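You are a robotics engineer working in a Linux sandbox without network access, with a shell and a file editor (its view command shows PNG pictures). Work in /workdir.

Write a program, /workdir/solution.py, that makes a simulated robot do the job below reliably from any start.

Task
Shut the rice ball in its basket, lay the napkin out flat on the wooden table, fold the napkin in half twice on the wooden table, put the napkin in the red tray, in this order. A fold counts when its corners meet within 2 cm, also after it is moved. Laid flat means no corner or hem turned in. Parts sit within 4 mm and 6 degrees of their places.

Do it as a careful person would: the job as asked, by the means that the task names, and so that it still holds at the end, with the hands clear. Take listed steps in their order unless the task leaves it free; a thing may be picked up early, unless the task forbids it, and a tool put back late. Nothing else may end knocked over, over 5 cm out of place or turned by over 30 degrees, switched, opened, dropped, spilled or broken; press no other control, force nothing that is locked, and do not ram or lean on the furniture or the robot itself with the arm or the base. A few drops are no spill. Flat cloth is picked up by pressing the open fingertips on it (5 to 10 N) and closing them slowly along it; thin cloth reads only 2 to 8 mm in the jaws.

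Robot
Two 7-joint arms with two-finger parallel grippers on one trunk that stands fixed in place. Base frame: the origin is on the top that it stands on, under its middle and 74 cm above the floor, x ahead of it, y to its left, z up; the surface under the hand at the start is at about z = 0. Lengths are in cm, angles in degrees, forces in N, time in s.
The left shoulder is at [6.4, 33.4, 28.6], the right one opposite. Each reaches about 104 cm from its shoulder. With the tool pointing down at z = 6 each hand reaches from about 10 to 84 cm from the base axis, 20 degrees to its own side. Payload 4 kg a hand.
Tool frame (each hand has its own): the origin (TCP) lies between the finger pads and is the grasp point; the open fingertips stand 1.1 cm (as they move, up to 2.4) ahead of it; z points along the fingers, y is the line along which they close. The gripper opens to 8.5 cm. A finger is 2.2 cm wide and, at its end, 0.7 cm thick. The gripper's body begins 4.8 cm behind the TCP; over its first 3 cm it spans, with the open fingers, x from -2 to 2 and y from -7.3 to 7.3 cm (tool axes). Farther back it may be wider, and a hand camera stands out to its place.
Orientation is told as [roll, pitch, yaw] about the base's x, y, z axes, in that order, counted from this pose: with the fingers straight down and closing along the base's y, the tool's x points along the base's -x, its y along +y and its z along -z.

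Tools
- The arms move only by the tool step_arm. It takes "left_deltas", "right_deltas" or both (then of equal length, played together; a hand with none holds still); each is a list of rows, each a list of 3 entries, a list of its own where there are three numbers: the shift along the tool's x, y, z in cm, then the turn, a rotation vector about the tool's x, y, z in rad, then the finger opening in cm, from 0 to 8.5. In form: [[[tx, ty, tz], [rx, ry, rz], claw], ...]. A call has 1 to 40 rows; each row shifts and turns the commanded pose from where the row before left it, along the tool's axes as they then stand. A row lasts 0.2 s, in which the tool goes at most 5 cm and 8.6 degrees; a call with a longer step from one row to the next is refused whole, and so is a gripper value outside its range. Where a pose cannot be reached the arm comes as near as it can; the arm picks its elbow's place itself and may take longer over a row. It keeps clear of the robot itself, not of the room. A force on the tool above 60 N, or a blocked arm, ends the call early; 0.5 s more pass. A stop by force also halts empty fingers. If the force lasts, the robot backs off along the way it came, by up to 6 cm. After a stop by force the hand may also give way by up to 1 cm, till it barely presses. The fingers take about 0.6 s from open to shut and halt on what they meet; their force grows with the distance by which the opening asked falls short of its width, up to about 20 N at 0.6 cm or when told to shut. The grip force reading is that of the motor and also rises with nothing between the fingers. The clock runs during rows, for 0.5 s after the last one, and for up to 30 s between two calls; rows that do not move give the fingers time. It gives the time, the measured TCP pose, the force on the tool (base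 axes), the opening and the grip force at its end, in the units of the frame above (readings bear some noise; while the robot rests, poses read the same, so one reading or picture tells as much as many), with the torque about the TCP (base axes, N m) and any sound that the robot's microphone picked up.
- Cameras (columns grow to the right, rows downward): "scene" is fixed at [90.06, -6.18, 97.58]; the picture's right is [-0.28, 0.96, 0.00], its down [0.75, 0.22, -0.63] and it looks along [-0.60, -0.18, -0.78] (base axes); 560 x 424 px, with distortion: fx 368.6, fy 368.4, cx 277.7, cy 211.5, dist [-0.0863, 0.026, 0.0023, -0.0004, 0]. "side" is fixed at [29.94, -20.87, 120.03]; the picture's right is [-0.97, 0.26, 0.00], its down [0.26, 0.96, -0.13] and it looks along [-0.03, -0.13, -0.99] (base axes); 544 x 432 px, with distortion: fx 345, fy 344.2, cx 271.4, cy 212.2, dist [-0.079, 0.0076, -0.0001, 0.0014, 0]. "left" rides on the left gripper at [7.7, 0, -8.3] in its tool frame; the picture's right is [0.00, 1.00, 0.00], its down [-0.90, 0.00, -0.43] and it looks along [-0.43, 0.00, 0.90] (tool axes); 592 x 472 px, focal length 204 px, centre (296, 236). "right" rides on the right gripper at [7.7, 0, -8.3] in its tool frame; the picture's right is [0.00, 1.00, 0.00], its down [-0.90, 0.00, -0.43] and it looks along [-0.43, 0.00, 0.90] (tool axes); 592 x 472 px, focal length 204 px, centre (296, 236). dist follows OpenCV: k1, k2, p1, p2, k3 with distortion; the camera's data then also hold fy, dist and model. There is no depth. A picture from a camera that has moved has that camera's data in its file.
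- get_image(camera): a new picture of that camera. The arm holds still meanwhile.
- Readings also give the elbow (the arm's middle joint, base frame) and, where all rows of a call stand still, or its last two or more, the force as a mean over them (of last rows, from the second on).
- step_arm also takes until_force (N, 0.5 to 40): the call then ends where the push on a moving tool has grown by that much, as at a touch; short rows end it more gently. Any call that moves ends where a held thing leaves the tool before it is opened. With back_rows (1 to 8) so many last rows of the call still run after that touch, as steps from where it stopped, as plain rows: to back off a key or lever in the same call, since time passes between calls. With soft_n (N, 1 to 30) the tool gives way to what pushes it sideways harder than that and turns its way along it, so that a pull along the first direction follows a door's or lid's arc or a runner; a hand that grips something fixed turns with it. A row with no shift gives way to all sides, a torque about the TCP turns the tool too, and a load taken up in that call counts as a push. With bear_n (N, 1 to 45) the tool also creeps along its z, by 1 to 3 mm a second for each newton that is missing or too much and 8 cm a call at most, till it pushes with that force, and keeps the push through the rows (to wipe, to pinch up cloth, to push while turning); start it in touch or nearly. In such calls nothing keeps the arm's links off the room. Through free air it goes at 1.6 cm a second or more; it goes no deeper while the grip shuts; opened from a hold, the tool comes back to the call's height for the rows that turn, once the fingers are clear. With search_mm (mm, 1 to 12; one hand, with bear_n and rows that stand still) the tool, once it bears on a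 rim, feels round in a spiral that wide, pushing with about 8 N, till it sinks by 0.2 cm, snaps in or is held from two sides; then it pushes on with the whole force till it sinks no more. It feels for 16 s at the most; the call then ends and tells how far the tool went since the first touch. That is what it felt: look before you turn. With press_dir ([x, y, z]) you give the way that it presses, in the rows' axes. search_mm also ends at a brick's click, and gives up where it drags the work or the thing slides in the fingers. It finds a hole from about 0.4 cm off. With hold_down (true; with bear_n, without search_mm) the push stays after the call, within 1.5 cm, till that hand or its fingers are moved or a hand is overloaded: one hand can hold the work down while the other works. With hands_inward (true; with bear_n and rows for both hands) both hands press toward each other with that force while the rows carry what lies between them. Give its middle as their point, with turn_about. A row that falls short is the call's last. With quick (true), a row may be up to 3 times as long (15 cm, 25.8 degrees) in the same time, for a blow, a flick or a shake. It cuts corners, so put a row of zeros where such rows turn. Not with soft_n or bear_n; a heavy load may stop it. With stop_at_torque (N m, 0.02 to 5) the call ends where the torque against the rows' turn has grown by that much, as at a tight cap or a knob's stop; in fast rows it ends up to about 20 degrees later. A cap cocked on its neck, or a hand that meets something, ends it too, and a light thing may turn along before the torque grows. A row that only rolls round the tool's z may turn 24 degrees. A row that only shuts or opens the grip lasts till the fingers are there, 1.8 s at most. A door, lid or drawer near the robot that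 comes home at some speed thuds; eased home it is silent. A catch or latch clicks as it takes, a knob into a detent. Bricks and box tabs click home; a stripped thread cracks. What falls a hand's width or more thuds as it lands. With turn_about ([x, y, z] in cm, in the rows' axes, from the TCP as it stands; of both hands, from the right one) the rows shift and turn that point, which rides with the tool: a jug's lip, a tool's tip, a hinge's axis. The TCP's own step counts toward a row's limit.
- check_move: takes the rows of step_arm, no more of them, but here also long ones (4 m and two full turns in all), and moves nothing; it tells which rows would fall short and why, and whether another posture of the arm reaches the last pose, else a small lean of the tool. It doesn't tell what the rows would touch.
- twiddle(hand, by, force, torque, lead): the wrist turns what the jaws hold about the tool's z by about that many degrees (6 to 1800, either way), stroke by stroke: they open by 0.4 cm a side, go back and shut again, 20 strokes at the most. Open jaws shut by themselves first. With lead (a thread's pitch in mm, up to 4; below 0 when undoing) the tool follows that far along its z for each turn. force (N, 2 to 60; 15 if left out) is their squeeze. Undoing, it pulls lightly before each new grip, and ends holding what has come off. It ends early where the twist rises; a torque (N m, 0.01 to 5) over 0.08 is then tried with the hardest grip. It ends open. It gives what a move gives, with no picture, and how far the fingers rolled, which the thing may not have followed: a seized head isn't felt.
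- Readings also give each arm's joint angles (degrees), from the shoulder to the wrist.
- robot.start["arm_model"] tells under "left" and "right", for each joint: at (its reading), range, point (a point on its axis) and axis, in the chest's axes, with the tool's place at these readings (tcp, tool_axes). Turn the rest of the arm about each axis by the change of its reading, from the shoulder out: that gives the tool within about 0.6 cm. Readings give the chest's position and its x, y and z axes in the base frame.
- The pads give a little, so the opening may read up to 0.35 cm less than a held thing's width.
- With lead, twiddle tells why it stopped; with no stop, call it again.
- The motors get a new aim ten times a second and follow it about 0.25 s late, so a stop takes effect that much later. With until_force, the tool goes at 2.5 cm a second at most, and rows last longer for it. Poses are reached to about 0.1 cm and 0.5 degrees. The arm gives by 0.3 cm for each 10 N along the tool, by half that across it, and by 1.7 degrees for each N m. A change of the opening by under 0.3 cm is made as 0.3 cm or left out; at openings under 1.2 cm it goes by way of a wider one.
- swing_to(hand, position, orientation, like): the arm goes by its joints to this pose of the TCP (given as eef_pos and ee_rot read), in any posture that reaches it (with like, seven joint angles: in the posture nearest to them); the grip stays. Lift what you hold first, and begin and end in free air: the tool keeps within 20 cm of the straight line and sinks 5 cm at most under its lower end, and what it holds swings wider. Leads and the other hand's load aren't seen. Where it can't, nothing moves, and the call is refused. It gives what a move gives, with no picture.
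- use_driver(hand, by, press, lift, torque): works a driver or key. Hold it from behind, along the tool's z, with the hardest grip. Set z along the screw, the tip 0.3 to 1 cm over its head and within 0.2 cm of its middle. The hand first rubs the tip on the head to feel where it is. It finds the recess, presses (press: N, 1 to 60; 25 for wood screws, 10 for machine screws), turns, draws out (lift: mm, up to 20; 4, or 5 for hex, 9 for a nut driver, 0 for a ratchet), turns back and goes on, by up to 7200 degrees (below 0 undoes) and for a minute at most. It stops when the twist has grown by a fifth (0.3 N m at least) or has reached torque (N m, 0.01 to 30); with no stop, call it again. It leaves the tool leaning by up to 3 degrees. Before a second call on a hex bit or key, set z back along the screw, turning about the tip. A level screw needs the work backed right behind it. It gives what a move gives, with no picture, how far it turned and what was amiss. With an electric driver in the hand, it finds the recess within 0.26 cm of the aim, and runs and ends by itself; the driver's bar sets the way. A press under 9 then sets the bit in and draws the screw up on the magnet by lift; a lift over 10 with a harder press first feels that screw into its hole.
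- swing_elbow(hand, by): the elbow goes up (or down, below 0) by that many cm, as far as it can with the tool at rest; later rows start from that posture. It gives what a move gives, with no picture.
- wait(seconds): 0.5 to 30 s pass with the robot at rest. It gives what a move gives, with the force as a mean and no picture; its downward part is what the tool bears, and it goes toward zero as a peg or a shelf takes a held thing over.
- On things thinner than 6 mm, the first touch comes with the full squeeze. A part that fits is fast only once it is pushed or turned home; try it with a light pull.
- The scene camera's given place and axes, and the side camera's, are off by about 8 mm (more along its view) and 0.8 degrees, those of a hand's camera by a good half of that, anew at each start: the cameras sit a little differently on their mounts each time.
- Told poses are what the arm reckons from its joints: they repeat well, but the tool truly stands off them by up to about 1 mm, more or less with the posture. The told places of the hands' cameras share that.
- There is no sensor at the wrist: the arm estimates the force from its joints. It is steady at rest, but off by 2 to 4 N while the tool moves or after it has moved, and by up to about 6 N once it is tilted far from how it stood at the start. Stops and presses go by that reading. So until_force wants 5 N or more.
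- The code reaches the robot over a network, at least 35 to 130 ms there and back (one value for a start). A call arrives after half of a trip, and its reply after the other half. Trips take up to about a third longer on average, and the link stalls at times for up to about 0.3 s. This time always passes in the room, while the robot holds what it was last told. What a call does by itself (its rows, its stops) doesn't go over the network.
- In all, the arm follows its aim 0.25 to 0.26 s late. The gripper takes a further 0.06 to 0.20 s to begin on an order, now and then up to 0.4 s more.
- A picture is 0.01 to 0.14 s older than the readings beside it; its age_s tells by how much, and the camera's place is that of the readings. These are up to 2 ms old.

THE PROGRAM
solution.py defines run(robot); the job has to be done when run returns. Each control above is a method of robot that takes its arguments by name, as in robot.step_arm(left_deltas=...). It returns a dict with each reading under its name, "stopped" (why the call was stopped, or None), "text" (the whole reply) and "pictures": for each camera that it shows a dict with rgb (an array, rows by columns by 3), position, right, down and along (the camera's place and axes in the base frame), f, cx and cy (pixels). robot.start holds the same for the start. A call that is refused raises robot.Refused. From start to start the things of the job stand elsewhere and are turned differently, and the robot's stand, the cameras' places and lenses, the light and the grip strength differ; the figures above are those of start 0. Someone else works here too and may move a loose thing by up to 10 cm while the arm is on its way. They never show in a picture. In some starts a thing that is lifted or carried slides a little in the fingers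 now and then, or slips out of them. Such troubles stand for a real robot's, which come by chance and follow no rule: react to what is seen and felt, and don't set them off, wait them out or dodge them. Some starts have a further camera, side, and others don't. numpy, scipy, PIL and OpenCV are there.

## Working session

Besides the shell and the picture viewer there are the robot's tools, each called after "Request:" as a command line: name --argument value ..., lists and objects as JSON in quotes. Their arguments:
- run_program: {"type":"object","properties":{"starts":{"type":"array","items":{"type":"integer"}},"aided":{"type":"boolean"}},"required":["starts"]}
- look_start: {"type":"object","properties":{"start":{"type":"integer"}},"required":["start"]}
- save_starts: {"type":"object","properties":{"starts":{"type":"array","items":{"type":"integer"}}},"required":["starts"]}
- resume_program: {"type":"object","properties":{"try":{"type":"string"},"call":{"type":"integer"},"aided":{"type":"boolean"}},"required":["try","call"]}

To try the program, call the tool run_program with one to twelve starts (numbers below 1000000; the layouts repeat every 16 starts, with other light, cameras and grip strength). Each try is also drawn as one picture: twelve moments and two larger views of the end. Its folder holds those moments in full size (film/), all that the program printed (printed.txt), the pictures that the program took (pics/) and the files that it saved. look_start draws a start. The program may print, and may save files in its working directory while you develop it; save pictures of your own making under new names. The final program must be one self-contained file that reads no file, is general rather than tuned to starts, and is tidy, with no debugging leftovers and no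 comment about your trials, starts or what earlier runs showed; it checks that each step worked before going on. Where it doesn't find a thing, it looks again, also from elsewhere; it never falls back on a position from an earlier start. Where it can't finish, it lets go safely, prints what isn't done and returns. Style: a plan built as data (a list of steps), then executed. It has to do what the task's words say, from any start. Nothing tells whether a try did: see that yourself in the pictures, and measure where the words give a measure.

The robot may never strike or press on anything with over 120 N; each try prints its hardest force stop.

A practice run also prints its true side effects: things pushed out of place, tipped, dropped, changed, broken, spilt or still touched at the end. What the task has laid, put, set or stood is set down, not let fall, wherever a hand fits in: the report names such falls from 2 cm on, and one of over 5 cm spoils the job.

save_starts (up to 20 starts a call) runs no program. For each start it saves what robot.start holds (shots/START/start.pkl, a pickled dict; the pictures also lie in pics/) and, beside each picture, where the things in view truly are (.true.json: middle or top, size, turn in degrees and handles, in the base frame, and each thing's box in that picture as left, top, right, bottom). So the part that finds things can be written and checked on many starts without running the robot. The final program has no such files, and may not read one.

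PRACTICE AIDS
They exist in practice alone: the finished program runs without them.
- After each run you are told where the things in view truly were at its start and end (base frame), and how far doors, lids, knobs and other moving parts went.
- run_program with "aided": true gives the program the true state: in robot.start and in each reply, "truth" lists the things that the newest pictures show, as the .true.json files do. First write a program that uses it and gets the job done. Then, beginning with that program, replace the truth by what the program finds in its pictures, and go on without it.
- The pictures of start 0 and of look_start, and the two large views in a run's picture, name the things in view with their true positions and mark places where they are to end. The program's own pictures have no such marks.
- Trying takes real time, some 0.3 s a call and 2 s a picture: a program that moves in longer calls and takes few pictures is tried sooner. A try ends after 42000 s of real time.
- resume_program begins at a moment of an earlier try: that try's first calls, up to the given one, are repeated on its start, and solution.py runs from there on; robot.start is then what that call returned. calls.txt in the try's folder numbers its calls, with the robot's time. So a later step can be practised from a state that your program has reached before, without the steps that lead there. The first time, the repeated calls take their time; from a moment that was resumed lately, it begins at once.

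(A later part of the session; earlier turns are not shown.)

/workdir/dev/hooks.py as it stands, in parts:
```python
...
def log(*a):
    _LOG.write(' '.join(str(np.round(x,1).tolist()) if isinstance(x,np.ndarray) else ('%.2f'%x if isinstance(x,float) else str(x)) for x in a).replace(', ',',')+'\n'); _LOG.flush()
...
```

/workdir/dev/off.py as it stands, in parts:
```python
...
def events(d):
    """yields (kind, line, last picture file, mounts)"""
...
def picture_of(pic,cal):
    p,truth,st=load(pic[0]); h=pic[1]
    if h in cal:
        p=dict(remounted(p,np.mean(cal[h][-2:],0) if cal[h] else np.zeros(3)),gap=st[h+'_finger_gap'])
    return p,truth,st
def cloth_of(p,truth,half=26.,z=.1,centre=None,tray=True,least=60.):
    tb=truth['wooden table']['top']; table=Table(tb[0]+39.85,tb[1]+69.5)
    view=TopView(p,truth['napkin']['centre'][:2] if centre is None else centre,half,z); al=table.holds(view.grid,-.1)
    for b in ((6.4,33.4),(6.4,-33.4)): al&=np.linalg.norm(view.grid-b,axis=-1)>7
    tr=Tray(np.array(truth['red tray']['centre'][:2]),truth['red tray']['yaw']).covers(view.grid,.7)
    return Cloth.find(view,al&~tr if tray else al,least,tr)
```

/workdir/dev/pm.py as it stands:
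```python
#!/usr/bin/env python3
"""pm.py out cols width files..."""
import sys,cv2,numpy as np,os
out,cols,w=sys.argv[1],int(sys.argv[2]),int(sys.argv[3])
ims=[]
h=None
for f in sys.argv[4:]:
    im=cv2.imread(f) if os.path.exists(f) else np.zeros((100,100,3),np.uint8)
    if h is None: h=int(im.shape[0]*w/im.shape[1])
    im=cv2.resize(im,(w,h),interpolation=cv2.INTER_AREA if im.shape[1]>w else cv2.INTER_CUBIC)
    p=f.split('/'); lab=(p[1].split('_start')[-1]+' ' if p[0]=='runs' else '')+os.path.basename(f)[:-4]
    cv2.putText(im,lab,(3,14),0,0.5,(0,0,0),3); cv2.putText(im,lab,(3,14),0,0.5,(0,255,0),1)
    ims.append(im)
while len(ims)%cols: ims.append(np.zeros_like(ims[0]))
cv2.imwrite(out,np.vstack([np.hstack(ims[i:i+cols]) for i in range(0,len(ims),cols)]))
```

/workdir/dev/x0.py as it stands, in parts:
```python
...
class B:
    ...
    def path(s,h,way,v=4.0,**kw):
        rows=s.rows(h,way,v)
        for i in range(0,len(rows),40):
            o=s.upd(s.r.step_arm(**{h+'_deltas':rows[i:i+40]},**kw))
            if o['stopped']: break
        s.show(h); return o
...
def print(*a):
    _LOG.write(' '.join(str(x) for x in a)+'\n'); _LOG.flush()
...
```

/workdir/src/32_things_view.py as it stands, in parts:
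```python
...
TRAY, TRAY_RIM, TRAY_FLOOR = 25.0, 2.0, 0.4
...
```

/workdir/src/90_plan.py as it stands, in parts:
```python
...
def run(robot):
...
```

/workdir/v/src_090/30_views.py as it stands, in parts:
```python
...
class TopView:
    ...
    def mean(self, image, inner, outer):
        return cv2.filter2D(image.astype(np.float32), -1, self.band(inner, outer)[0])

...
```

```bash
cd /workdir && d=runs/092_start318 && python3 dev/pm.py v/m.png 4 400 $d/p248_right.png $d/v28.png $d/v46.png $d/v50.png $d/v54.png $d/v62.png $d/v71.png $d/v86.png
```

```text
(no output)
```

View /workdir/v/m.png

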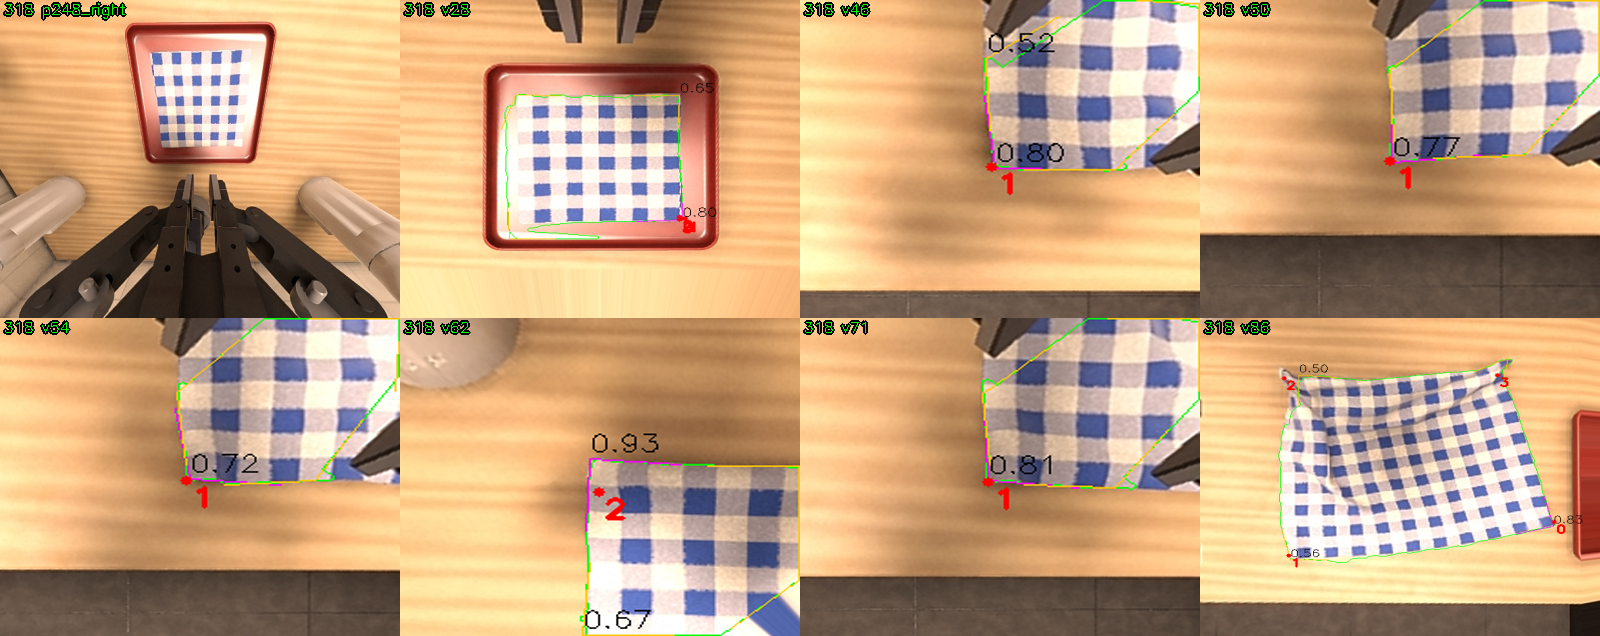

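```bash
cd /workdir && cat > dev/t84.py <<'E'
exec(open('/workdir/dev/off.py').read())
from multiprocessing import Pool
def work(d):
    out=[]; armed=False
    for l,pic,cal in events(d):
        if 'ST tray' in l: armed=l.split()[2]
        if 'SQUARE' in l and armed:
            p,truth,st=picture_of(pic,cal); c=cloth_of(p,truth,22.,TRAY_FLOOR+.3,tray=False)
            if c: out.append((d[5:8]+'_'+d[-3:],armed,round(c.area/17.5**2,3),pic[0]))
            armed=False
    return out
if __name__=='__main__':
    ds=[d for d in sorted(glob.glob('runs/0[89]*_start*')) if int(d[5:8])>=84 and os.path.exists(d+'/log.txt')]
    R=sorted(sum(Pool(4).map(work,ds),[]),key=lambda r:-r[2])
    print(len(R)); print('  '.join('%s %s a%.3f'%r[:3] for r in R))
E
python3 dev/t84.py; sed -n 1,75p src/30_views.py
```

```text
47
092_318 0.6/0.6 a1.131  090_274 0.9/0.8 a1.083  090_276 1.3/1.2 a1.083  088_249 1.7/1.6 a1.081  086_236 2.6/2.6 a1.075  090_280 1.5/1.5 a1.071  085_218 2.3/2.2 a1.070  086_232 2.4/2.4 a1.063  086_231 1.3/1.3 a1.049  086_226 2.0/1.9 a1.047  090_278 0.4/0.4 a1.047  088_246 0.9/0.9 a1.042  092_315 0.9/0.8 a1.042  092_317 1.8/1.8 a1.042  092_320 2.5/2.4 a1.039  092_315 0.8/0.6 a1.035  085_217 0.9/0.6 a1.033  086_235 2.6/1.9 a1.033  086_234 1.3/1.3 a1.028  092_316 1.7/1.4 a1.026  090_277 1.3/1.3 a1.025  085_224 1.1/1.1 a1.023  092_314 0.7/0.7 a1.023  090_283 1.5/1.4 a1.021  092_313 1.6/1.6 a1.020  088_245 1.9/1.9 a1.019  088_250 0.9/0.7 a1.019  090_275 1.1/1.1 a1.018  085_215 3.7/3.7 a1.017  085_222 1.0/0.8 a1.015  090_281 0.3/0.2 a1.015  092_319 2.1/2.1 a1.015  088_240 1.1/1.1 a1.011  090_273 1.0/0.9 a1.011  090_282 0.7/0.7 a1.009  092_314 1.0/0.6 a1.009  090_279 0.9/0.9 a1.006  085_220 0.8/0.8 a1.004  088_248 0.6/0.6 a1.002  092_313 1.1/0.9 a1.000  085_219 17.6/17.6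 a0.997  092_319 1.5/0.8 a0.997  085_221 1.2/0.6 a0.996  088_247 0.5/0.4 a0.994  085_225 2.7/2.7 a0.992  092_317 1.2/1.1 a0.992  088_251 1.2/1.1 a0.987


# ---------------------------------------------------------------- pictures

def camera_axes(picture):
    return np.array([picture["right"], picture["down"], picture["along"]], float)


def project(picture, points):
    """Pixels of points in the base frame."""
    q = (np.asarray(points, float) - picture["position"]) @ camera_axes(picture).T
    depth = np.maximum(q[..., 2], 1e-3)
    x, y = q[..., 0] / depth, q[..., 1] / depth
    if "dist" in picture:
        k1, k2, p1, p2, k3 = picture["dist"]
        r2 = np.minimum(x * x + y * y, 2.0)
        k = 1 + r2 * (k1 + r2 * (k2 + r2 * k3))
        x, y = (x * k + 2 * p1 * x * y + p2 * (r2 + 2 * x * x),
                y * k + p1 * (r2 + 2 * y * y) + 2 * p2 * x * y)
    return np.stack([picture["f"] * x + picture["cx"],
                     picture.get("fy", picture["f"]) * y + picture["cy"]], -1)


def remounted(picture, shift):
    """The picture with its camera shifted in the camera's own axes."""
    return dict(picture, position=picture["position"] + shift @ camera_axes(picture))


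def mount_error(picture, at, gap):
    """How far a hand camera truly stands off its told place, in its own axes.

    It is read from the dark shapes of the wide open fingertips in front of bare wood.
    """
    left, top = int(picture["cx"]) - 120, int(picture["cy"]) + 10
    light = cv2.resize(picture["rgb"][top:top + 70, left:left + 240].mean(-1), None, fx=4, fy=4,
                       interpolation=cv2.INTER_CUBIC)
    parts = cv2.connectedComponents((light < 0.7 * np.median(light[:, 320:640])).astype(np.uint8))[1]
    columns, rows = [], []
    for foot, inner in ((parts[-1, :300], np.max), (parts[-1, -300:], np.min)):
        if not foot.any():
            return None
        down, across = np.nonzero(parts == np.bincount(foot[foot > 0]).argmax())
        columns.append((inner(across) / 4 + left - picture["cx"]) / picture["f"])
        rows.append((down.min() / 4 + top - picture["cy"]) / picture["f"])
    if not 0.55 < columns[1] - columns[0] < 0.85 or abs(rows[1] - rows[0]) > 0.015:
        return None
    far, near = (at.p + FINGERTIP_EDGES @ at.axes.T - picture["position"]) @ camera_axes(picture).T
    ahead = far[2] - gap / (columns[1] - columns[0])
    return np.array([far[0] - np.mean(columns) * (far[2] - ahead), near[1] - np.mean(rows) * (near[2] - ahead), ahead])


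def behind_gripper(picture, pixels):
    """Whether the hand's own fingers or body cover these pixels of its camera."""
    out = abs(pixels[..., 0] - picture["cx"]) / picture["f"] - picture["gap"] / 24.6
    down = (pixels[..., 1] - picture["cy"]) / picture["f"] - 0.05 - 0.007 * picture["gap"]
    return (down > 0.35) | ((down > 0.0) & (out > -0.05 - 0.2 * down) & (out < 0.18 + 1.5 * down))


def sample(image, pixels):
    pixels = np.asarray(pixels, np.float32)
    flat = pixels.reshape(-1, pixels.shape[-2], 2) if pixels.ndim > 2 else pixels.reshape(1, -1, 2)
    values = cv2.remap(image, flat[..., 0], flat[..., 1], cv2.INTER_LINEAR, borderMode=cv2.BORDER_REPLICATE)
    return values.reshape(pixels.shape[:-1] + image.shape[2:])


class TopView:
    """A picture redrawn as seen from straight above, for what lies at one height."""

    def __init__(self, picture, centre, half, z=0.1, step=0.1):
        self.picture, self.step = picture, step
        self.origin = np.asarray(centre, float)[:2] - half
        rows, columns = np.mgrid[0:int(2 * half / step), 0:int(2 * half / step)]
        self.grid = self.origin + np.stack([rows, columns], -1) * step
        pixels = project(picture, np.dstack([self.grid, np.full(rows.shape, z)])).astype(np.float32)
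        height, width = picture["rgb"].shape[:2]
```

```bash
cd /workdir && d=runs/092_start318 && grep -B1 "FLAT?\|SHORT" $d/log.txt | grep -o "NAP v[0-9]*" | cut -c5- | tr '\n' ' '; echo; fs=$(grep -B3 "STEP lay_out" $d/log.txt | grep -o "NAP v[0-9]*" | cut -c5- | sed "s#.*#$d/&.png#" | head -15); echo $fs | wc -w; python3 dev/pm.py v/m.png 5 380 $fs
```

```text
v09 v10 v38 v43 v44 v47 v48 v51 v52 v55 v56 v59 v60 v63 v66 v69 v72 v73 v76 v77 v80 v83 v86 v89 
15
```

View /workdir/v/m.png

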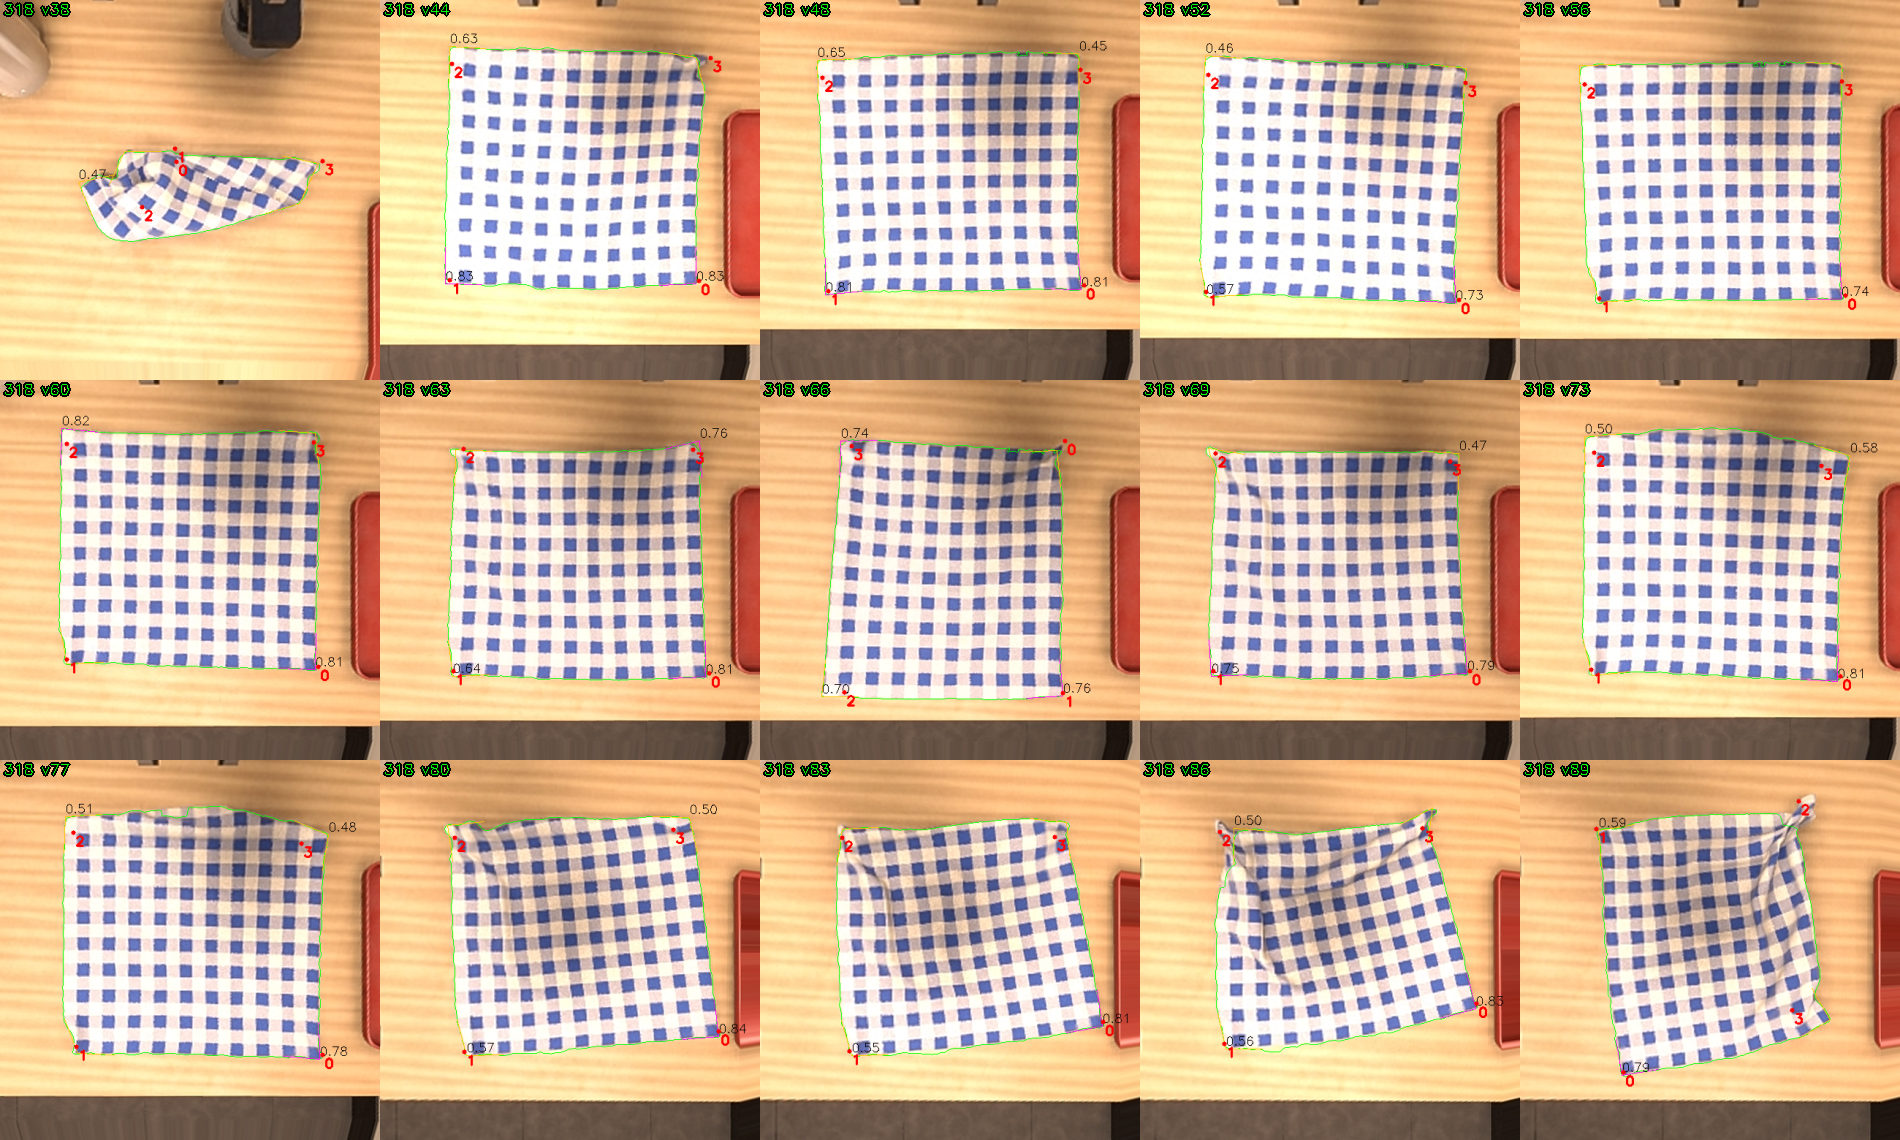

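```bash
cd /workdir && cat > dev/t85.py <<'E'
import glob,os,subprocess,re,collections
S=collections.defaultdict(list)
for d in sorted(glob.glob('runs/0[789]*_start*')):
    if int(d[5:8])<75 or not os.path.exists(d+'/log.txt'): continue
    out=subprocess.run(['python3','dev/t45.py',d[5:]],capture_output=True,text=True).stdout.split('\n')
    seq=[]; line=[]
    for l in out:
        m=re.match(r'\d+ lay ([TF]) (Q|H\[(.*?)\](fwd|comb))?',l)
        if not m: continue
        kind=m[4] or 'Q'; a=re.findall(r' a([\d.]+)/',l); a=float(a[-1]) if a else 0
        S[(seq[-1] if seq else '-',kind)].append(m[1]=='T')
        line.append('%s%02d%s'%(kind[0],min(99,round(a*100)),'!' if m[1]=='T' else ''))
        seq=[] if m[1]=='T' else seq+[kind]
    runs=' '.join(line).split('!')
    if max(len(r.split()) for r in runs)>=5: print(d[5:],' '.join(line))
for k in sorted(S): print(k,sum(S[k]),len(S[k]))
E
python3 dev/t85.py
```

```text
075_start190 Q69 c75 Q55 Q48 Q41 Q94 c99! Q99!
075_start191 Q53 Q85 c99! Q40 Q33 Q29 Q79 c76 Q99 c99!
076_start201 Q70 c93 c94 c93 f99 c99!
076_start204 Q99! Q32 Q28 Q79 c78 Q99! Q99!
085_start214 Q89 c93 c99 c99 c99! Q27 Q86 f95 c99 c99 f99 c99 f99 c99 c99 c99
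085_start216 Q99! Q58 Q99! Q22 Q19 Q99! Q19 Q32 Q69 c76 c75 Q65 f65 f65 Q82 f99
085_start219 Q99! Q24 Q25 Q37 Q73 Q99!
085_start223 Q76 c99! Q15 Q85 f98 f99 c99 c99 c99 c99 c99 c99 c99 c99 c99 c99
085_start225 Q26 Q16 Q76 c75 f99 c99! Q36 Q98 c99!
086_start232 Q71 c88 f93 c88 f93 c89 f99 c99 c99!
086_start233 Q87 c99! Q26 Q26 Q19 Q29 Q20 Q82
086_start237 Q76 c94 c93 c99! Q26 Q17 Q15 Q14 Q51
088_start241 Q37 Q63 Q91 c85 c89 f87 c95 c93 f83 c94 f99!
090_start272 Q99! Q82 c82 f78 c79 Q85 c99! Q18 Q24 Q39
092_start312 Q34 Q51 Q82 f99 c99! Q87 c97! Q13 Q20 Q20
092_start316 Q98 c99! Q14 Q20 Q33 Q89 f99 c99!
092_start318 Q99! Q23 Q91 f93 f93 f93 c92 c87 c89 c86 f95 f94 c88 c83 c75 c75
092_start319 Q57 Q99! Q17 Q30 Q71 Q99 c99!
092_start321 Q96 f99! c99! Q24 Q36 Q83 f89 c96 c99 c99 c99 c99 c99 c99
('-', 'Q') 43 128
('-', 'comb') 2 3
('Q', 'Q') 14 83
('Q', 'comb') 36 55
('Q', 'fwd') 3 13
('comb', 'Q') 1 6
('comb', 'comb') 10 42
('comb', 'fwd') 1 12
('fwd', 'Q') 0 1
('fwd', 'comb') 6 19
('fwd', 'fwd') 0 5
```

```bash
cd /workdir && python3 dev/t45.py 092_start321 | cut -c1-260; python3 dev/t45.py 088_start241 | cut -c1-200;  python3 dev/t45.py 086_start232 | cut -c1-200; d=runs/092_start321; fs=$(grep -B3 "STEP lay_out" $d/log.txt | grep -o "NAP v[0-9]*" | cut -c5- | sed "s#.*#$d/&.png#" | tail -8); python3 dev/pm.py v/m.png 4 480 $fs
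```

```text
== 092_start321
122 lay F Q P[0.2] A0.90 P[0.17] T41.9 laid0.46 D0.57 P[0.2] T32.9 laid0.86 a0.92/0.89[2.9,0.8,0.3,0.0] 3.21 a0.96/0.93[0.1,1.1,0.6,0.3] 1.62
153 lay T H[8,5,7,8]fwd P[0.17,0.11] T33.1 laid0.94 a0.99/0.96[0.5,0.1,0.4,1.0] 1.41 a1.00/0.97[0.2,1.2,0.5,0.2] 1.42 a1.01/0.99[0.6,0.0,0.2,0.5] 0.74
210 lay T H[8,6,8,8]comb P[0.2,0.17] T32.6 laid0.93 a1.00/0.97[0.8,0.3,-0.0,0.4] 1.03 a1.01/0.99[0.2,0.1,0.5,0.3] 0.47
305 lay F Q P[0.2] A0.79 a0.24/0.23
347 lay F Q P[0.28] A0.84 P[0.17] T40.0 laid0.37 D0.83 P[0.76] T32.5 laid0.39 a0.36/0.39
385 lay F Q P[0.25] A0.28 P[0.17] T39.0 laid0.29 D0.62 P[0.2] T29.5 laid0.77 a0.83/0.81
401 lay F H[1,8,6,-1]fwd P[0.17,0.17] T27.7 laid0.84 a0.89/0.85
425 lay F H[6,4,8,6]comb P[0.17,0.25] T31.6 laid0.89 a0.93/0.90 a0.96/0.93[2.4,0.5,0.9,-0.1] 2.77
459 lay F H[-2,9,6,6]comb P[0.2,0.17] T32.1 laid0.90 a0.97/0.94[-0.1,0.4,0.5,1.0] 1.44 a1.00/0.97[0.0,0.5,0.5,0.9] 1.34 a1.00/0.97[-0.0,0.5,0.5,0.9] 1.30
491 lay F H[7,8,8,6]comb P[0.2,0.17] T33.1 laid0.92 a0.99/0.97[1.1,0.4,0.9,0.0] 1.22 a1.01/0.98[1.1,0.4,1.0,-0.1] 1.32 a1.01/0.98[1.2,0.4,0.8,-0.1] 1.05
525 lay F H[5,8,6,8]comb P[0.2,0.17] T31.5 laid0.93 a0.99/0.95[-0.1,0.4,0.5,1.6] 1.81 a1.01/0.97[0.4,1.1,0.1,0.4] 1.32 a1.02/0.98[0.1,0.5,0.4,1.1] 1.31
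570 lay F H[7,8,8,5]comb P[0.17,0.17] T32.9 laid0.92 a0.99/0.96[1.4,0.4,0.9,0.0] 1.17 a1.01/0.97[1.7,0.5,1.0,-0.1] 1.33 a1.01/0.97[1.7,0.4,0.9,-0.0] 1.03 br a1.01/0.98[1.6,0.4,1.0,-0.0] 1.33
604 lay F H[2,8,5,7]comb P[0.17,0.17] T33.2 laid0.94 a1.00/0.96[0.9,0.5,0.9,0.4] 1.41 a1.01/0.98[-0.0,0.8,0.5,0.8] 1.30 a1.01/0.98[-0.0,1.0,0.5,0.9] 1.33
650 lay F H[7,6,8,6]comb P[0.17,0.0] P[0.73,0.2] T33.2 laid0.87 a0.98/0.95[1.5,-0.0,0.6,0.8] 2.54 a1.00/0.97[1.0,0.0,0.7,0.8] 1.60 a1.00/0.97[1.1,0.0,0.7,0.8] 1.51
== 088_start241
98 lay F Q P[0.53] a0.37/0.38
139 lay F Q P[0.21] A0.71 P[0.16] T42.0 laid0.28 D0.38 P[0.16] T33.0 laid0.61 a0.63/0.61
187 lay F Q P[0.21] A0.52 P[0.23] T41.9 laid0.48 D0.8 P[0.16] T30.9 laid0.84 a0.95/0.87 a0.91/0.89
214 lay F H[8,8,7,6]comb P[0.16,0.0] P[0.21,0.0] a0.85/0.83
232 lay F H[3,5,7,4]comb P[0.23,0.28] T32.4 laid0.84 a0.89/0.87
257 lay F H[2,8,7,1]fwd P[0.0,0.16] P[1.03,0.71] T32.6 laid0.83 a0.87/0.85
281 lay F H[1,3,8,2]comb P[0.21,0.21] T33.1 laid0.85 a0.93/0.89 a0.95/0.93
309 lay F H[8,4,8,7]comb P[0.21,0.16] T30.3 laid0.86 a0.94/0.88 a0.93/0.90
326 lay F H[4,8,7,2]fwd P[0.21,0.16] T28.8 laid0.77 a0.83/0.79
351 lay F H[3,3,1,2]comb P[0.23,0.99] T30.6 laid0.85 a0.92/0.89 a0.94/0.91
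382 lay T H[3,8,8,2]fwd P[0.87,0.87] T33.2 laid0.91 a1.00/0.96[0.6,0.3,1.0,0.9] 1.31 a1.02/0.98[0.7,0.3,1.1,0.7] 1.18 a1.04/0.98[0.6,0.3,1.1,0.9] 0.44
== 086_start232
115 lay F Q P[0.21] A0.29 P[0.16] T41.9 laid0.40 D0.53 P[0.21] T26.4 laid0.68 a0.71/0.70
131 lay F H[2,3,4,7]comb P[0.23,0.16] T32.3 laid0.84 a0.88/0.86
153 lay F H[8,4,4,9]fwd P[0.16,0.16] T33.1 laid0.84 a0.90/0.88 a0.93/0.92
170 lay F H[8,8,6,7]comb P[0.23,0.23] T32.4 laid0.83 a0.88/0.85
192 lay F H[6,8,8,7]fwd P[0.16,0.16] T33.1 laid0.84 a0.91/0.87 a0.93/0.90
209 lay F H[8,8,8,6]comb P[0.23,0.23] T32.6 laid0.83 a0.89/0.86
243 lay F H[5,8,8,6]fwd P[0.16,0.16] T33.1 laid0.87 a0.91/0.89[2.3,0.0,0.3,2.6] 2.71 a0.99/0.97[0.4,0.2,0.2,2.9] 2.14 a0.99/0.97[0.4,0.2,0.2,2.9] 2.33 a0.99/0.97[0.4,0.2,0.2,2.9] 2.33 a0.99/0.97[2.8,0
294 lay F H[-5,8,8,7]comb P[0.16,0.21] T31.6 laid0.88 a0.93/0.90 a0.97/0.94[2.6,0.3,1.7,0.0] 2.87 a0.98/0.95[-0.0,2.8,0.2,1.0] 2.92 a0.99/0.95[0.3,0.6,-0.0,2.3] 2.76 br a1.01/0.99[0.2,0.6,0.1,1.3] 0.2
338 lay T H[9,8,6,4]comb P[0.16,0.16] T33.1 laid0.92 a0.98/0.96[2.4,0.9,-0.1,0.8] 1.67 a1.02/0.99[1.6,0.0,0.8,0.4] 0.97 a1.02/0.99[0.9,-0.0,1.0,0.5] 0.37 a1.02/0.99[0.9,-0.0,0.5,0.5] 0.41
```

View /workdir/v/m.png

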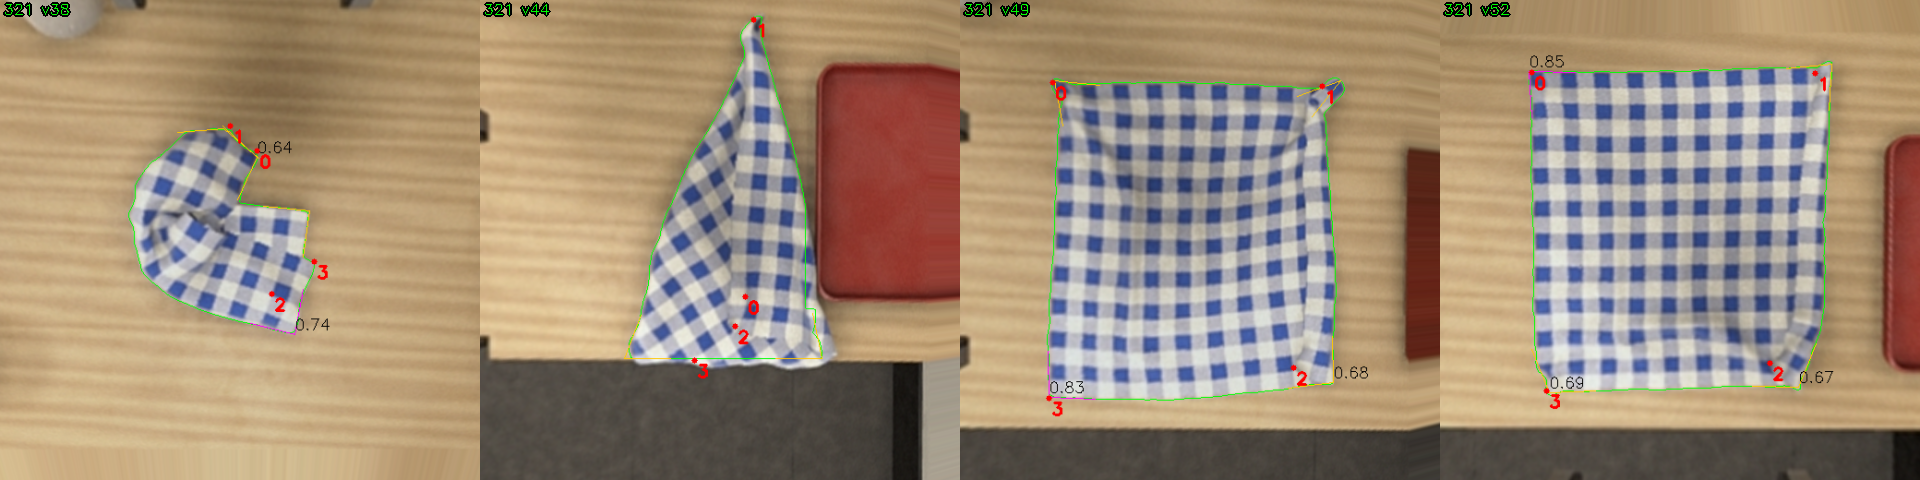

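```bash
cd /workdir && d=runs/092_start321; fs=$(grep -B5 "STEP lay_out" $d/log.txt | grep -o "NAP v[0-9]*" | cut -c5- | sed "s#.*#$d/&.png#" | tail -6); python3 dev/pm.py v/m.png 3 600 $fs; python3 dev/t45.py 085_start223 | cut -c1-230 | tail -11;  python3 dev/t45.py 085_start214 | cut -c1-230 | tail -8
```

```text
349 lay F H[-12,8,7,3]fwd P[0.2,0.16] T32.6 laid0.90 a0.97/0.94[0.3,1.3,0.9,-0.1] 1.63 a1.00/0.98[0.9,1.4,-0.0,0.4] 1.28 a1.02/0.99[1.0,-0.0,0.4,0.7] 0.91 br a1.01/0.98[-0.0,0.4,0.8,1.4] 1.12
396 lay F H[7,8,6,3]comb P[0.16,0.2] T32.7 laid0.91 a0.99/0.96[1.3,0.5,1.0,-0.0] 1.49 a1.02/0.98[1.1,0.5,1.0,-0.0] 0.63 a1.02/0.99[1.1,0.5,1.4,-0.1] 0.86 br br a1.02/0.99[-0.0,0.2,0.6,1.8] 0.73
435 lay F H[8,8,7,1]comb P[0.2,0.16] T32.6 laid0.94 a0.98/0.95[1.2,0.4,1.1,0.4] 0.70 a1.02/0.99[1.1,0.0,1.6,0.4] 0.68 a1.02/0.98[0.9,0.5,1.4,0.0] 0.75 br a1.02/0.99[0.3,0.5,1.4,0.0] 0.89
469 lay F H[8,8,3,8]comb P[0.2,0.16] T32.2 laid0.92 a0.98/0.95[1.0,0.5,1.1,0.4] 0.81 a1.02/0.99[0.5,1.2,0.3,1.4] 0.62 a1.02/0.98[0.6,0.5,1.5,0.1] 0.85 a1.02/0.98[1.4,0.2,0.6,0.4] 0.86
507 lay F H[3,7,6,8]comb P[0.2,0.16] T31.9 laid0.93 a0.98/0.95[1.1,0.5,1.1,0.5] 0.73 a1.01/0.98[1.2,0.5,1.2,0.2] 0.78 a1.02/0.98[0.8,0.5,1.4,-0.0] 0.80 br a1.02/1.00[1.7,0.0,0.7,0.5] 0.72
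554 lay F H[2,7,6,7]comb P[0.2,0.2] T32.0 laid0.93 a0.98/0.95[1.1,0.4,1.1,0.3] 0.82 a1.02/0.99[0.4,1.1,0.2,1.4] 0.84 a1.01/0.98[0.8,0.5,1.4,0.0] 0.79 br br a1.02/0.99[0.4,0.6,1.6,0.1] 0.71
594 lay F H[8,7,2,7]comb P[0.2,0.16] T32.3 laid0.93 a0.98/0.95[0.4,1.0,0.4,1.0] 0.86 a1.02/0.99[0.7,0.4,1.1,-0.0] 0.34 a1.02/0.99[-0.0,0.6,0.4,1.4] 0.67 br a1.02/0.98[0.6,0.5,1.6,0.0] 0.74
635 lay F H[6,7,2,7]comb P[0.2,0.16] T31.9 laid0.93 a0.98/0.96[0.4,1.0,0.3,0.9] 0.65 a1.02/0.99[0.9,0.4,1.1,-0.0] 0.47 a1.02/0.98[0.7,0.4,1.5,-0.0] 0.97 br a1.02/1.00[0.6,0.5,1.6,-0.0] 0.66
673 lay F H[6,7,2,7]comb P[0.2,0.16] T31.7 laid0.92 a0.98/0.96[1.2,0.4,1.1,0.8] 1.38 a1.02/0.99[-0.0,0.9,0.4,1.1] 0.75 a1.02/0.99[0.5,1.4,0.0,0.6] 0.76 br a1.02/0.98[0.5,0.5,1.6,-0.0] 0.71
711 lay F H[6,7,2,7]comb P[0.2,0.16] T31.7 laid0.92 a0.98/0.94[1.0,0.4,1.0,0.7] 1.14 a1.02/1.00[0.4,1.2,0.0,1.4] 1.01 a1.02/0.99[0.8,0.5,1.4,-0.1] 0.69 br a1.02/0.99[0.7,0.5,1.6,-0.0] 0.69
752 lay F H[6,7,2,7]comb P[0.2,0.16] T31.6 laid0.93 a0.99/0.95[1.0,0.4,1.1,0.7] 1.18 a1.02/0.98[0.9,0.4,1.2,-0.0] 0.86 a1.02/0.99[0.7,0.4,1.3,0.0] 0.63 br a1.02/0.98[0.0,0.6,0.5,1.7] 0.76
412 lay F H[6,3,-13,8]comb P[0.2,0.24] T31.4 laid0.88 a0.94/0.91[0.5,0.5,0.6,1.1] 1.67 a0.98/0.95[3.4,0.6,0.5,-0.1] 2.79 a1.01/0.98[0.6,0.5,0.0,1.8] 1.48 a1.01/0.98[1.8,0.6,0.5,-0.0] 1.52
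455 lay F H[1,8,9,7]comb P[0.16,0.2] T32.3 laid0.92 a0.98/0.95[0.7,1.1,2.3,0.5] 1.39 a1.01/0.97[0.7,1.4,0.6,0.4] 0.99 a1.02/0.99[0.5,0.5,0.7,1.3] 0.47 br a1.02/0.99[0.5,0.5,0.7,1.2] 0.37
493 lay F H[6,7,7,4]fwd P[0.2,0.2] T31.5 laid0.90 a0.96/0.93[1.0,1.2,0.3,1.1] 1.38 a1.01/0.98[-0.1,0.5,0.8,1.6] 0.85 a1.02/0.99[0.0,0.4,0.7,1.1] 0.55 br a1.02/0.99[0.4,0.7,1.1,-0.0] 0.55
535 lay F H[8,6,5,7]comb P[0.2,0.16] T32.7 laid0.94 a0.99/0.96[1.1,0.4,0.2,2.3] 1.29 a1.02/0.99[1.5,0.5,0.2,0.0] 0.83 a1.02/0.99[1.2,0.4,0.2,0.1] 1.01 br a1.02/0.99[0.1,1.4,0.4,0.2] 0.57
582 lay F H[7,3,8,8]fwd P[0.16,0.2] T32.9 laid0.92 a0.99/0.95[1.4,1.3,1.0,0.1] 1.27 a1.01/0.98[0.5,1.0,0.0,1.4] 0.76 a1.02/0.99[0.4,1.5,0.0,1.3] 0.80 br br a1.02/0.98[1.3,0.4,1.6,0.1] 0.59
619 lay F H[3,8,2,8]comb P[0.2,0.24] T30.0 laid0.88 a0.96/0.93[0.7,2.4,1.2,0.4] 1.29 a1.01/0.98[1.2,0.3,0.7,-0.0] 0.77 a1.02/0.98[1.2,0.4,0.7,0.0] 0.82 br a1.02/0.99[1.5,0.4,0.7,0.1] 0.66
668 lay F H[2,9,7,7]comb P[0.2,0.24] T32.8 laid0.91 a0.99/0.97[1.8,2.3,0.8,0.4] 1.40 a1.00/0.97[1.7,1.0,0.8,0.4] 1.13 a1.02/0.99[0.5,1.1,0.5,1.7] 0.80 br br a1.02/0.99[0.5,1.4,0.5,1.7] 0.65
707 lay F H[7,3,8,1]comb P[0.16,0.24] T30.6 laid0.90 a0.94/0.93[3.5,0.4,0.5,1.0] 3.55 a1.01/0.97[2.7,0.4,0.6,0.2] 2.45 a1.02/0.99[1.9,0.3,0.6,0.3] 1.48 br a1.02/0.99[1.5,0.4,0.5,0.2] 0.54
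```

View /workdir/v/m.png

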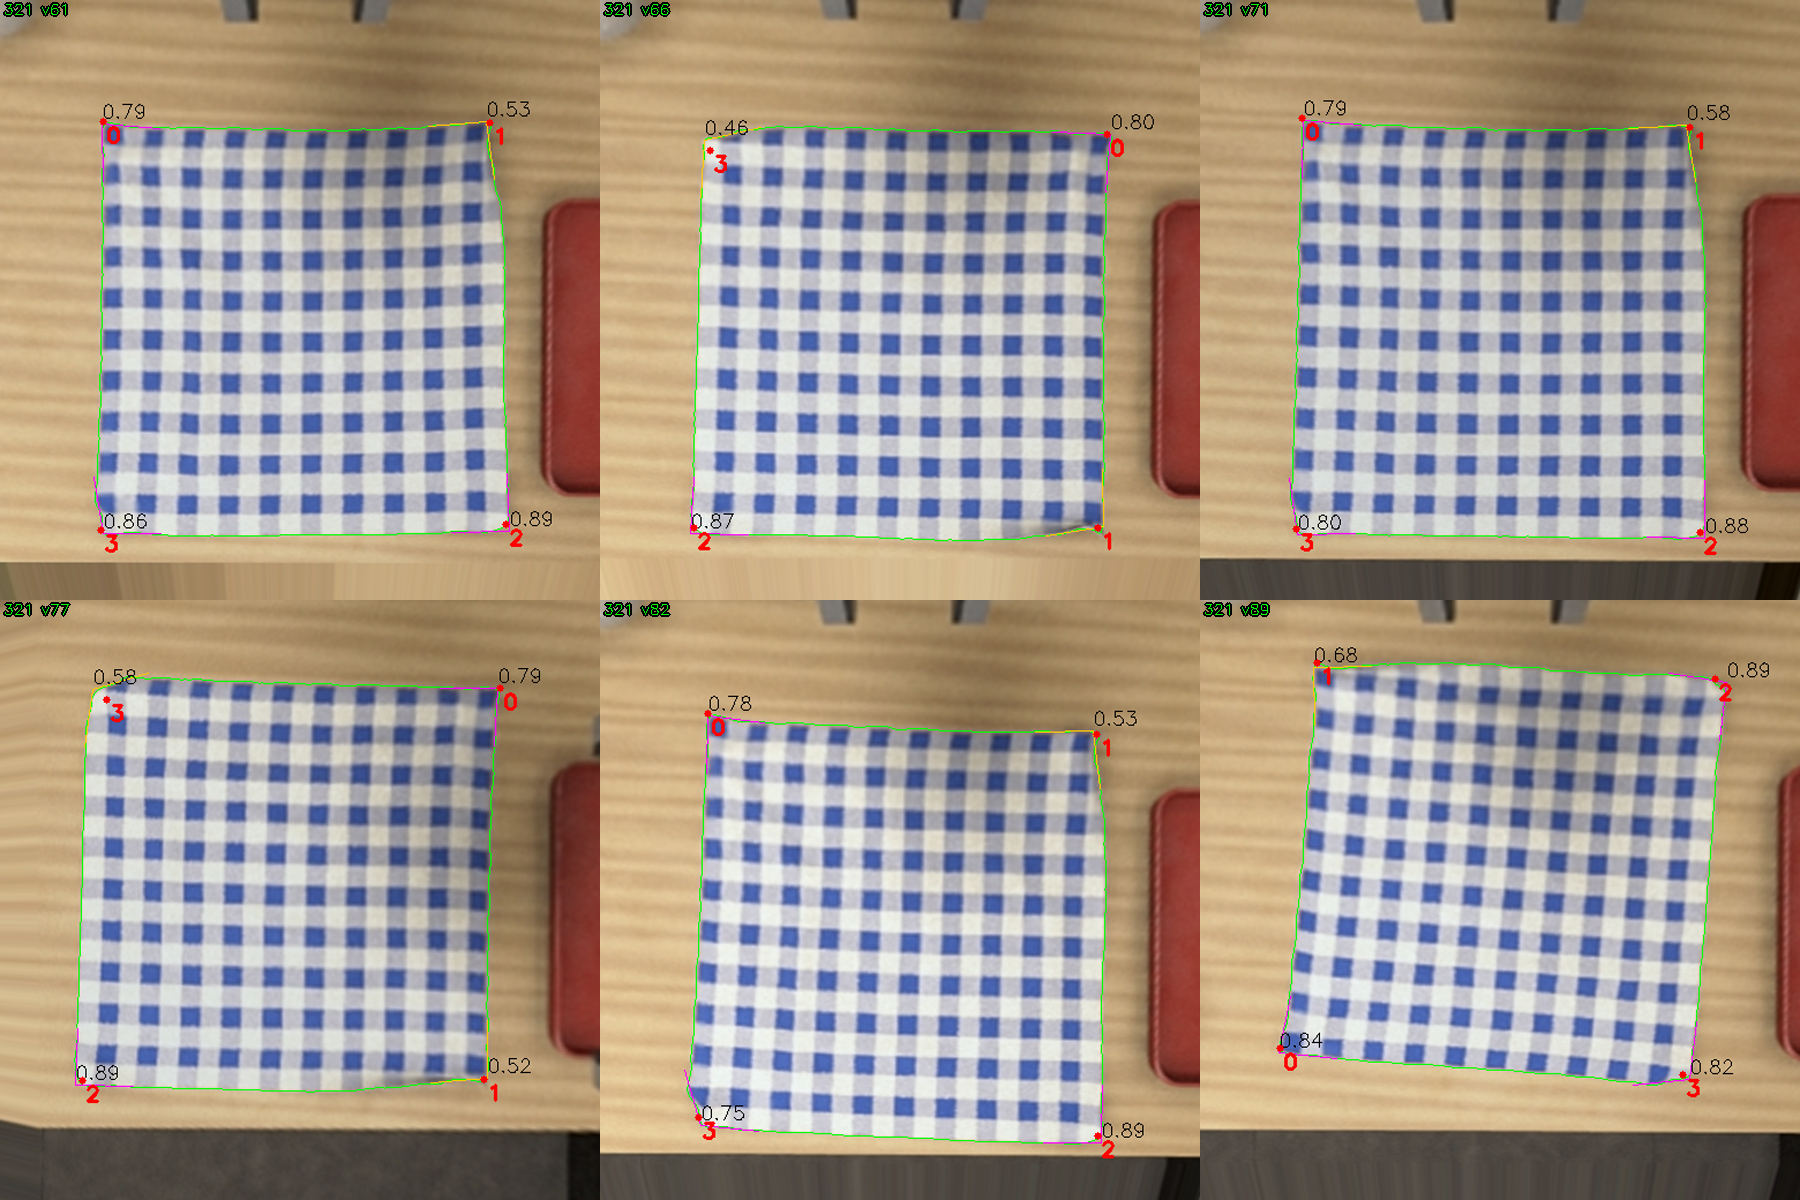

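```bash
cd /workdir && cat > dev/t86.py <<'E'
import glob,os,re,collections,json,numpy as np
S=collections.defaultdict(list)
for d in sorted(glob.glob('runs/0[789]*_start*')):
    if int(d[5:8])<72 or not os.path.exists(d+'/log.txt'): continue
    prev='-'; kind='Q'; area=0; a0=0; qway=0
    for l in open(d+'/log.txt'):
        m=re.match(r'   HEMS \S+ (\[\[.*\]\]) \(.*,(-?\d),(-?\d)\)',l)
        if m:
            q=np.array(json.loads(m[1])); a,b=q[int(m[2])],q[int(m[3])]; o=(a+b)/2-q.mean(0)
            kind=('front' if o[0]>0 else 'rear') if abs(o[0])>abs(o[1]) else 'side'+('F' if (b-a)[0]*(q.mean(0)-a)[1]-(b-a)[1]*(q.mean(0)-a)[0]<0 else 'C')
        m=re.match(r'   A .* way (-?1)',l)
        if m: qway=-int(m[1])
        m=re.match(r'   FLAT\? area (\S+)',l)
        if m: area=float(m[1])
        if l.startswith('STEP lay_out'):
            ok='True' in l
            if kind!='Q' and a0<0.975: S[prev,kind].append('%02d>%s'%(a0*100,'!' if ok else '%02d'%min(99,area*100)))
            prev='-' if ok else (kind if kind!='Q' else 'Q%+d'%qway); kind='Q'; a0=area
for k in sorted(S): print(k,sum(s[-1]=='!' or s[-2:] in('99','98') for s in S[k]),len(S[k]),' '.join(S[k]))
E
python3 dev/t86.py
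```

```text
('Q+1', 'front') 1 1 94>99
('Q+1', 'rear') 2 7 89>! 69>75 85>! 70>93 76>94 75>79 82>82
('Q+1', 'sideC') 13 18 66>84 74>! 85>! 79>78 77>97 86>! 69>76 91>99 76>75 96>99 87>! 89>! 87>! 94>! 87>! 78>! 77>! 64>!
('Q+1', 'sideF') 0 1 60>79
('Q-1', 'front') 8 13 87>54 86>95 65>65 82>99 85>98 83>99 82>99 89>! 89>99 91>93 82>! 96>! 83>89
('Q-1', 'rear') 3 3 74>! 76>! 74>!
('Q-1', 'sideC') 20 27 93>! 82>99 79>88 70>85 71>! 94>! 79>76 82>! 88>! 68>99 86>! 89>93 88>94 87>99 71>88 80>! 91>85 93>! 72>! 94>! 85>! 85>! 81>! 74>! 87>! 83>99 96>!
('front', 'front') 0 4 65>65 93>93 93>93 95>94
('front', 'rear') 0 6 85>88 93>88 93>89 87>95 93>92 94>88
('front', 'sideC') 1 4 95>99 83>94 78>79 89>96
('rear', 'front') 1 3 88>93 89>99 82>78
('rear', 'rear') 0 3 92>87 88>83 83>75
('rear', 'sideC') 0 6 88>89 93>94 94>93 95>93 87>89 75>75
('sideC', 'front') 4 9 85>85 89>99 93>99 75>99 88>93 89>87 93>83 94>! 86>95
('sideC', 'rear') 1 2 76>75 93>!
('sideC', 'sideC') 5 9 84>! 88>94 94>! 94>93 93>99 94>! 85>89 89>86 96>99
```

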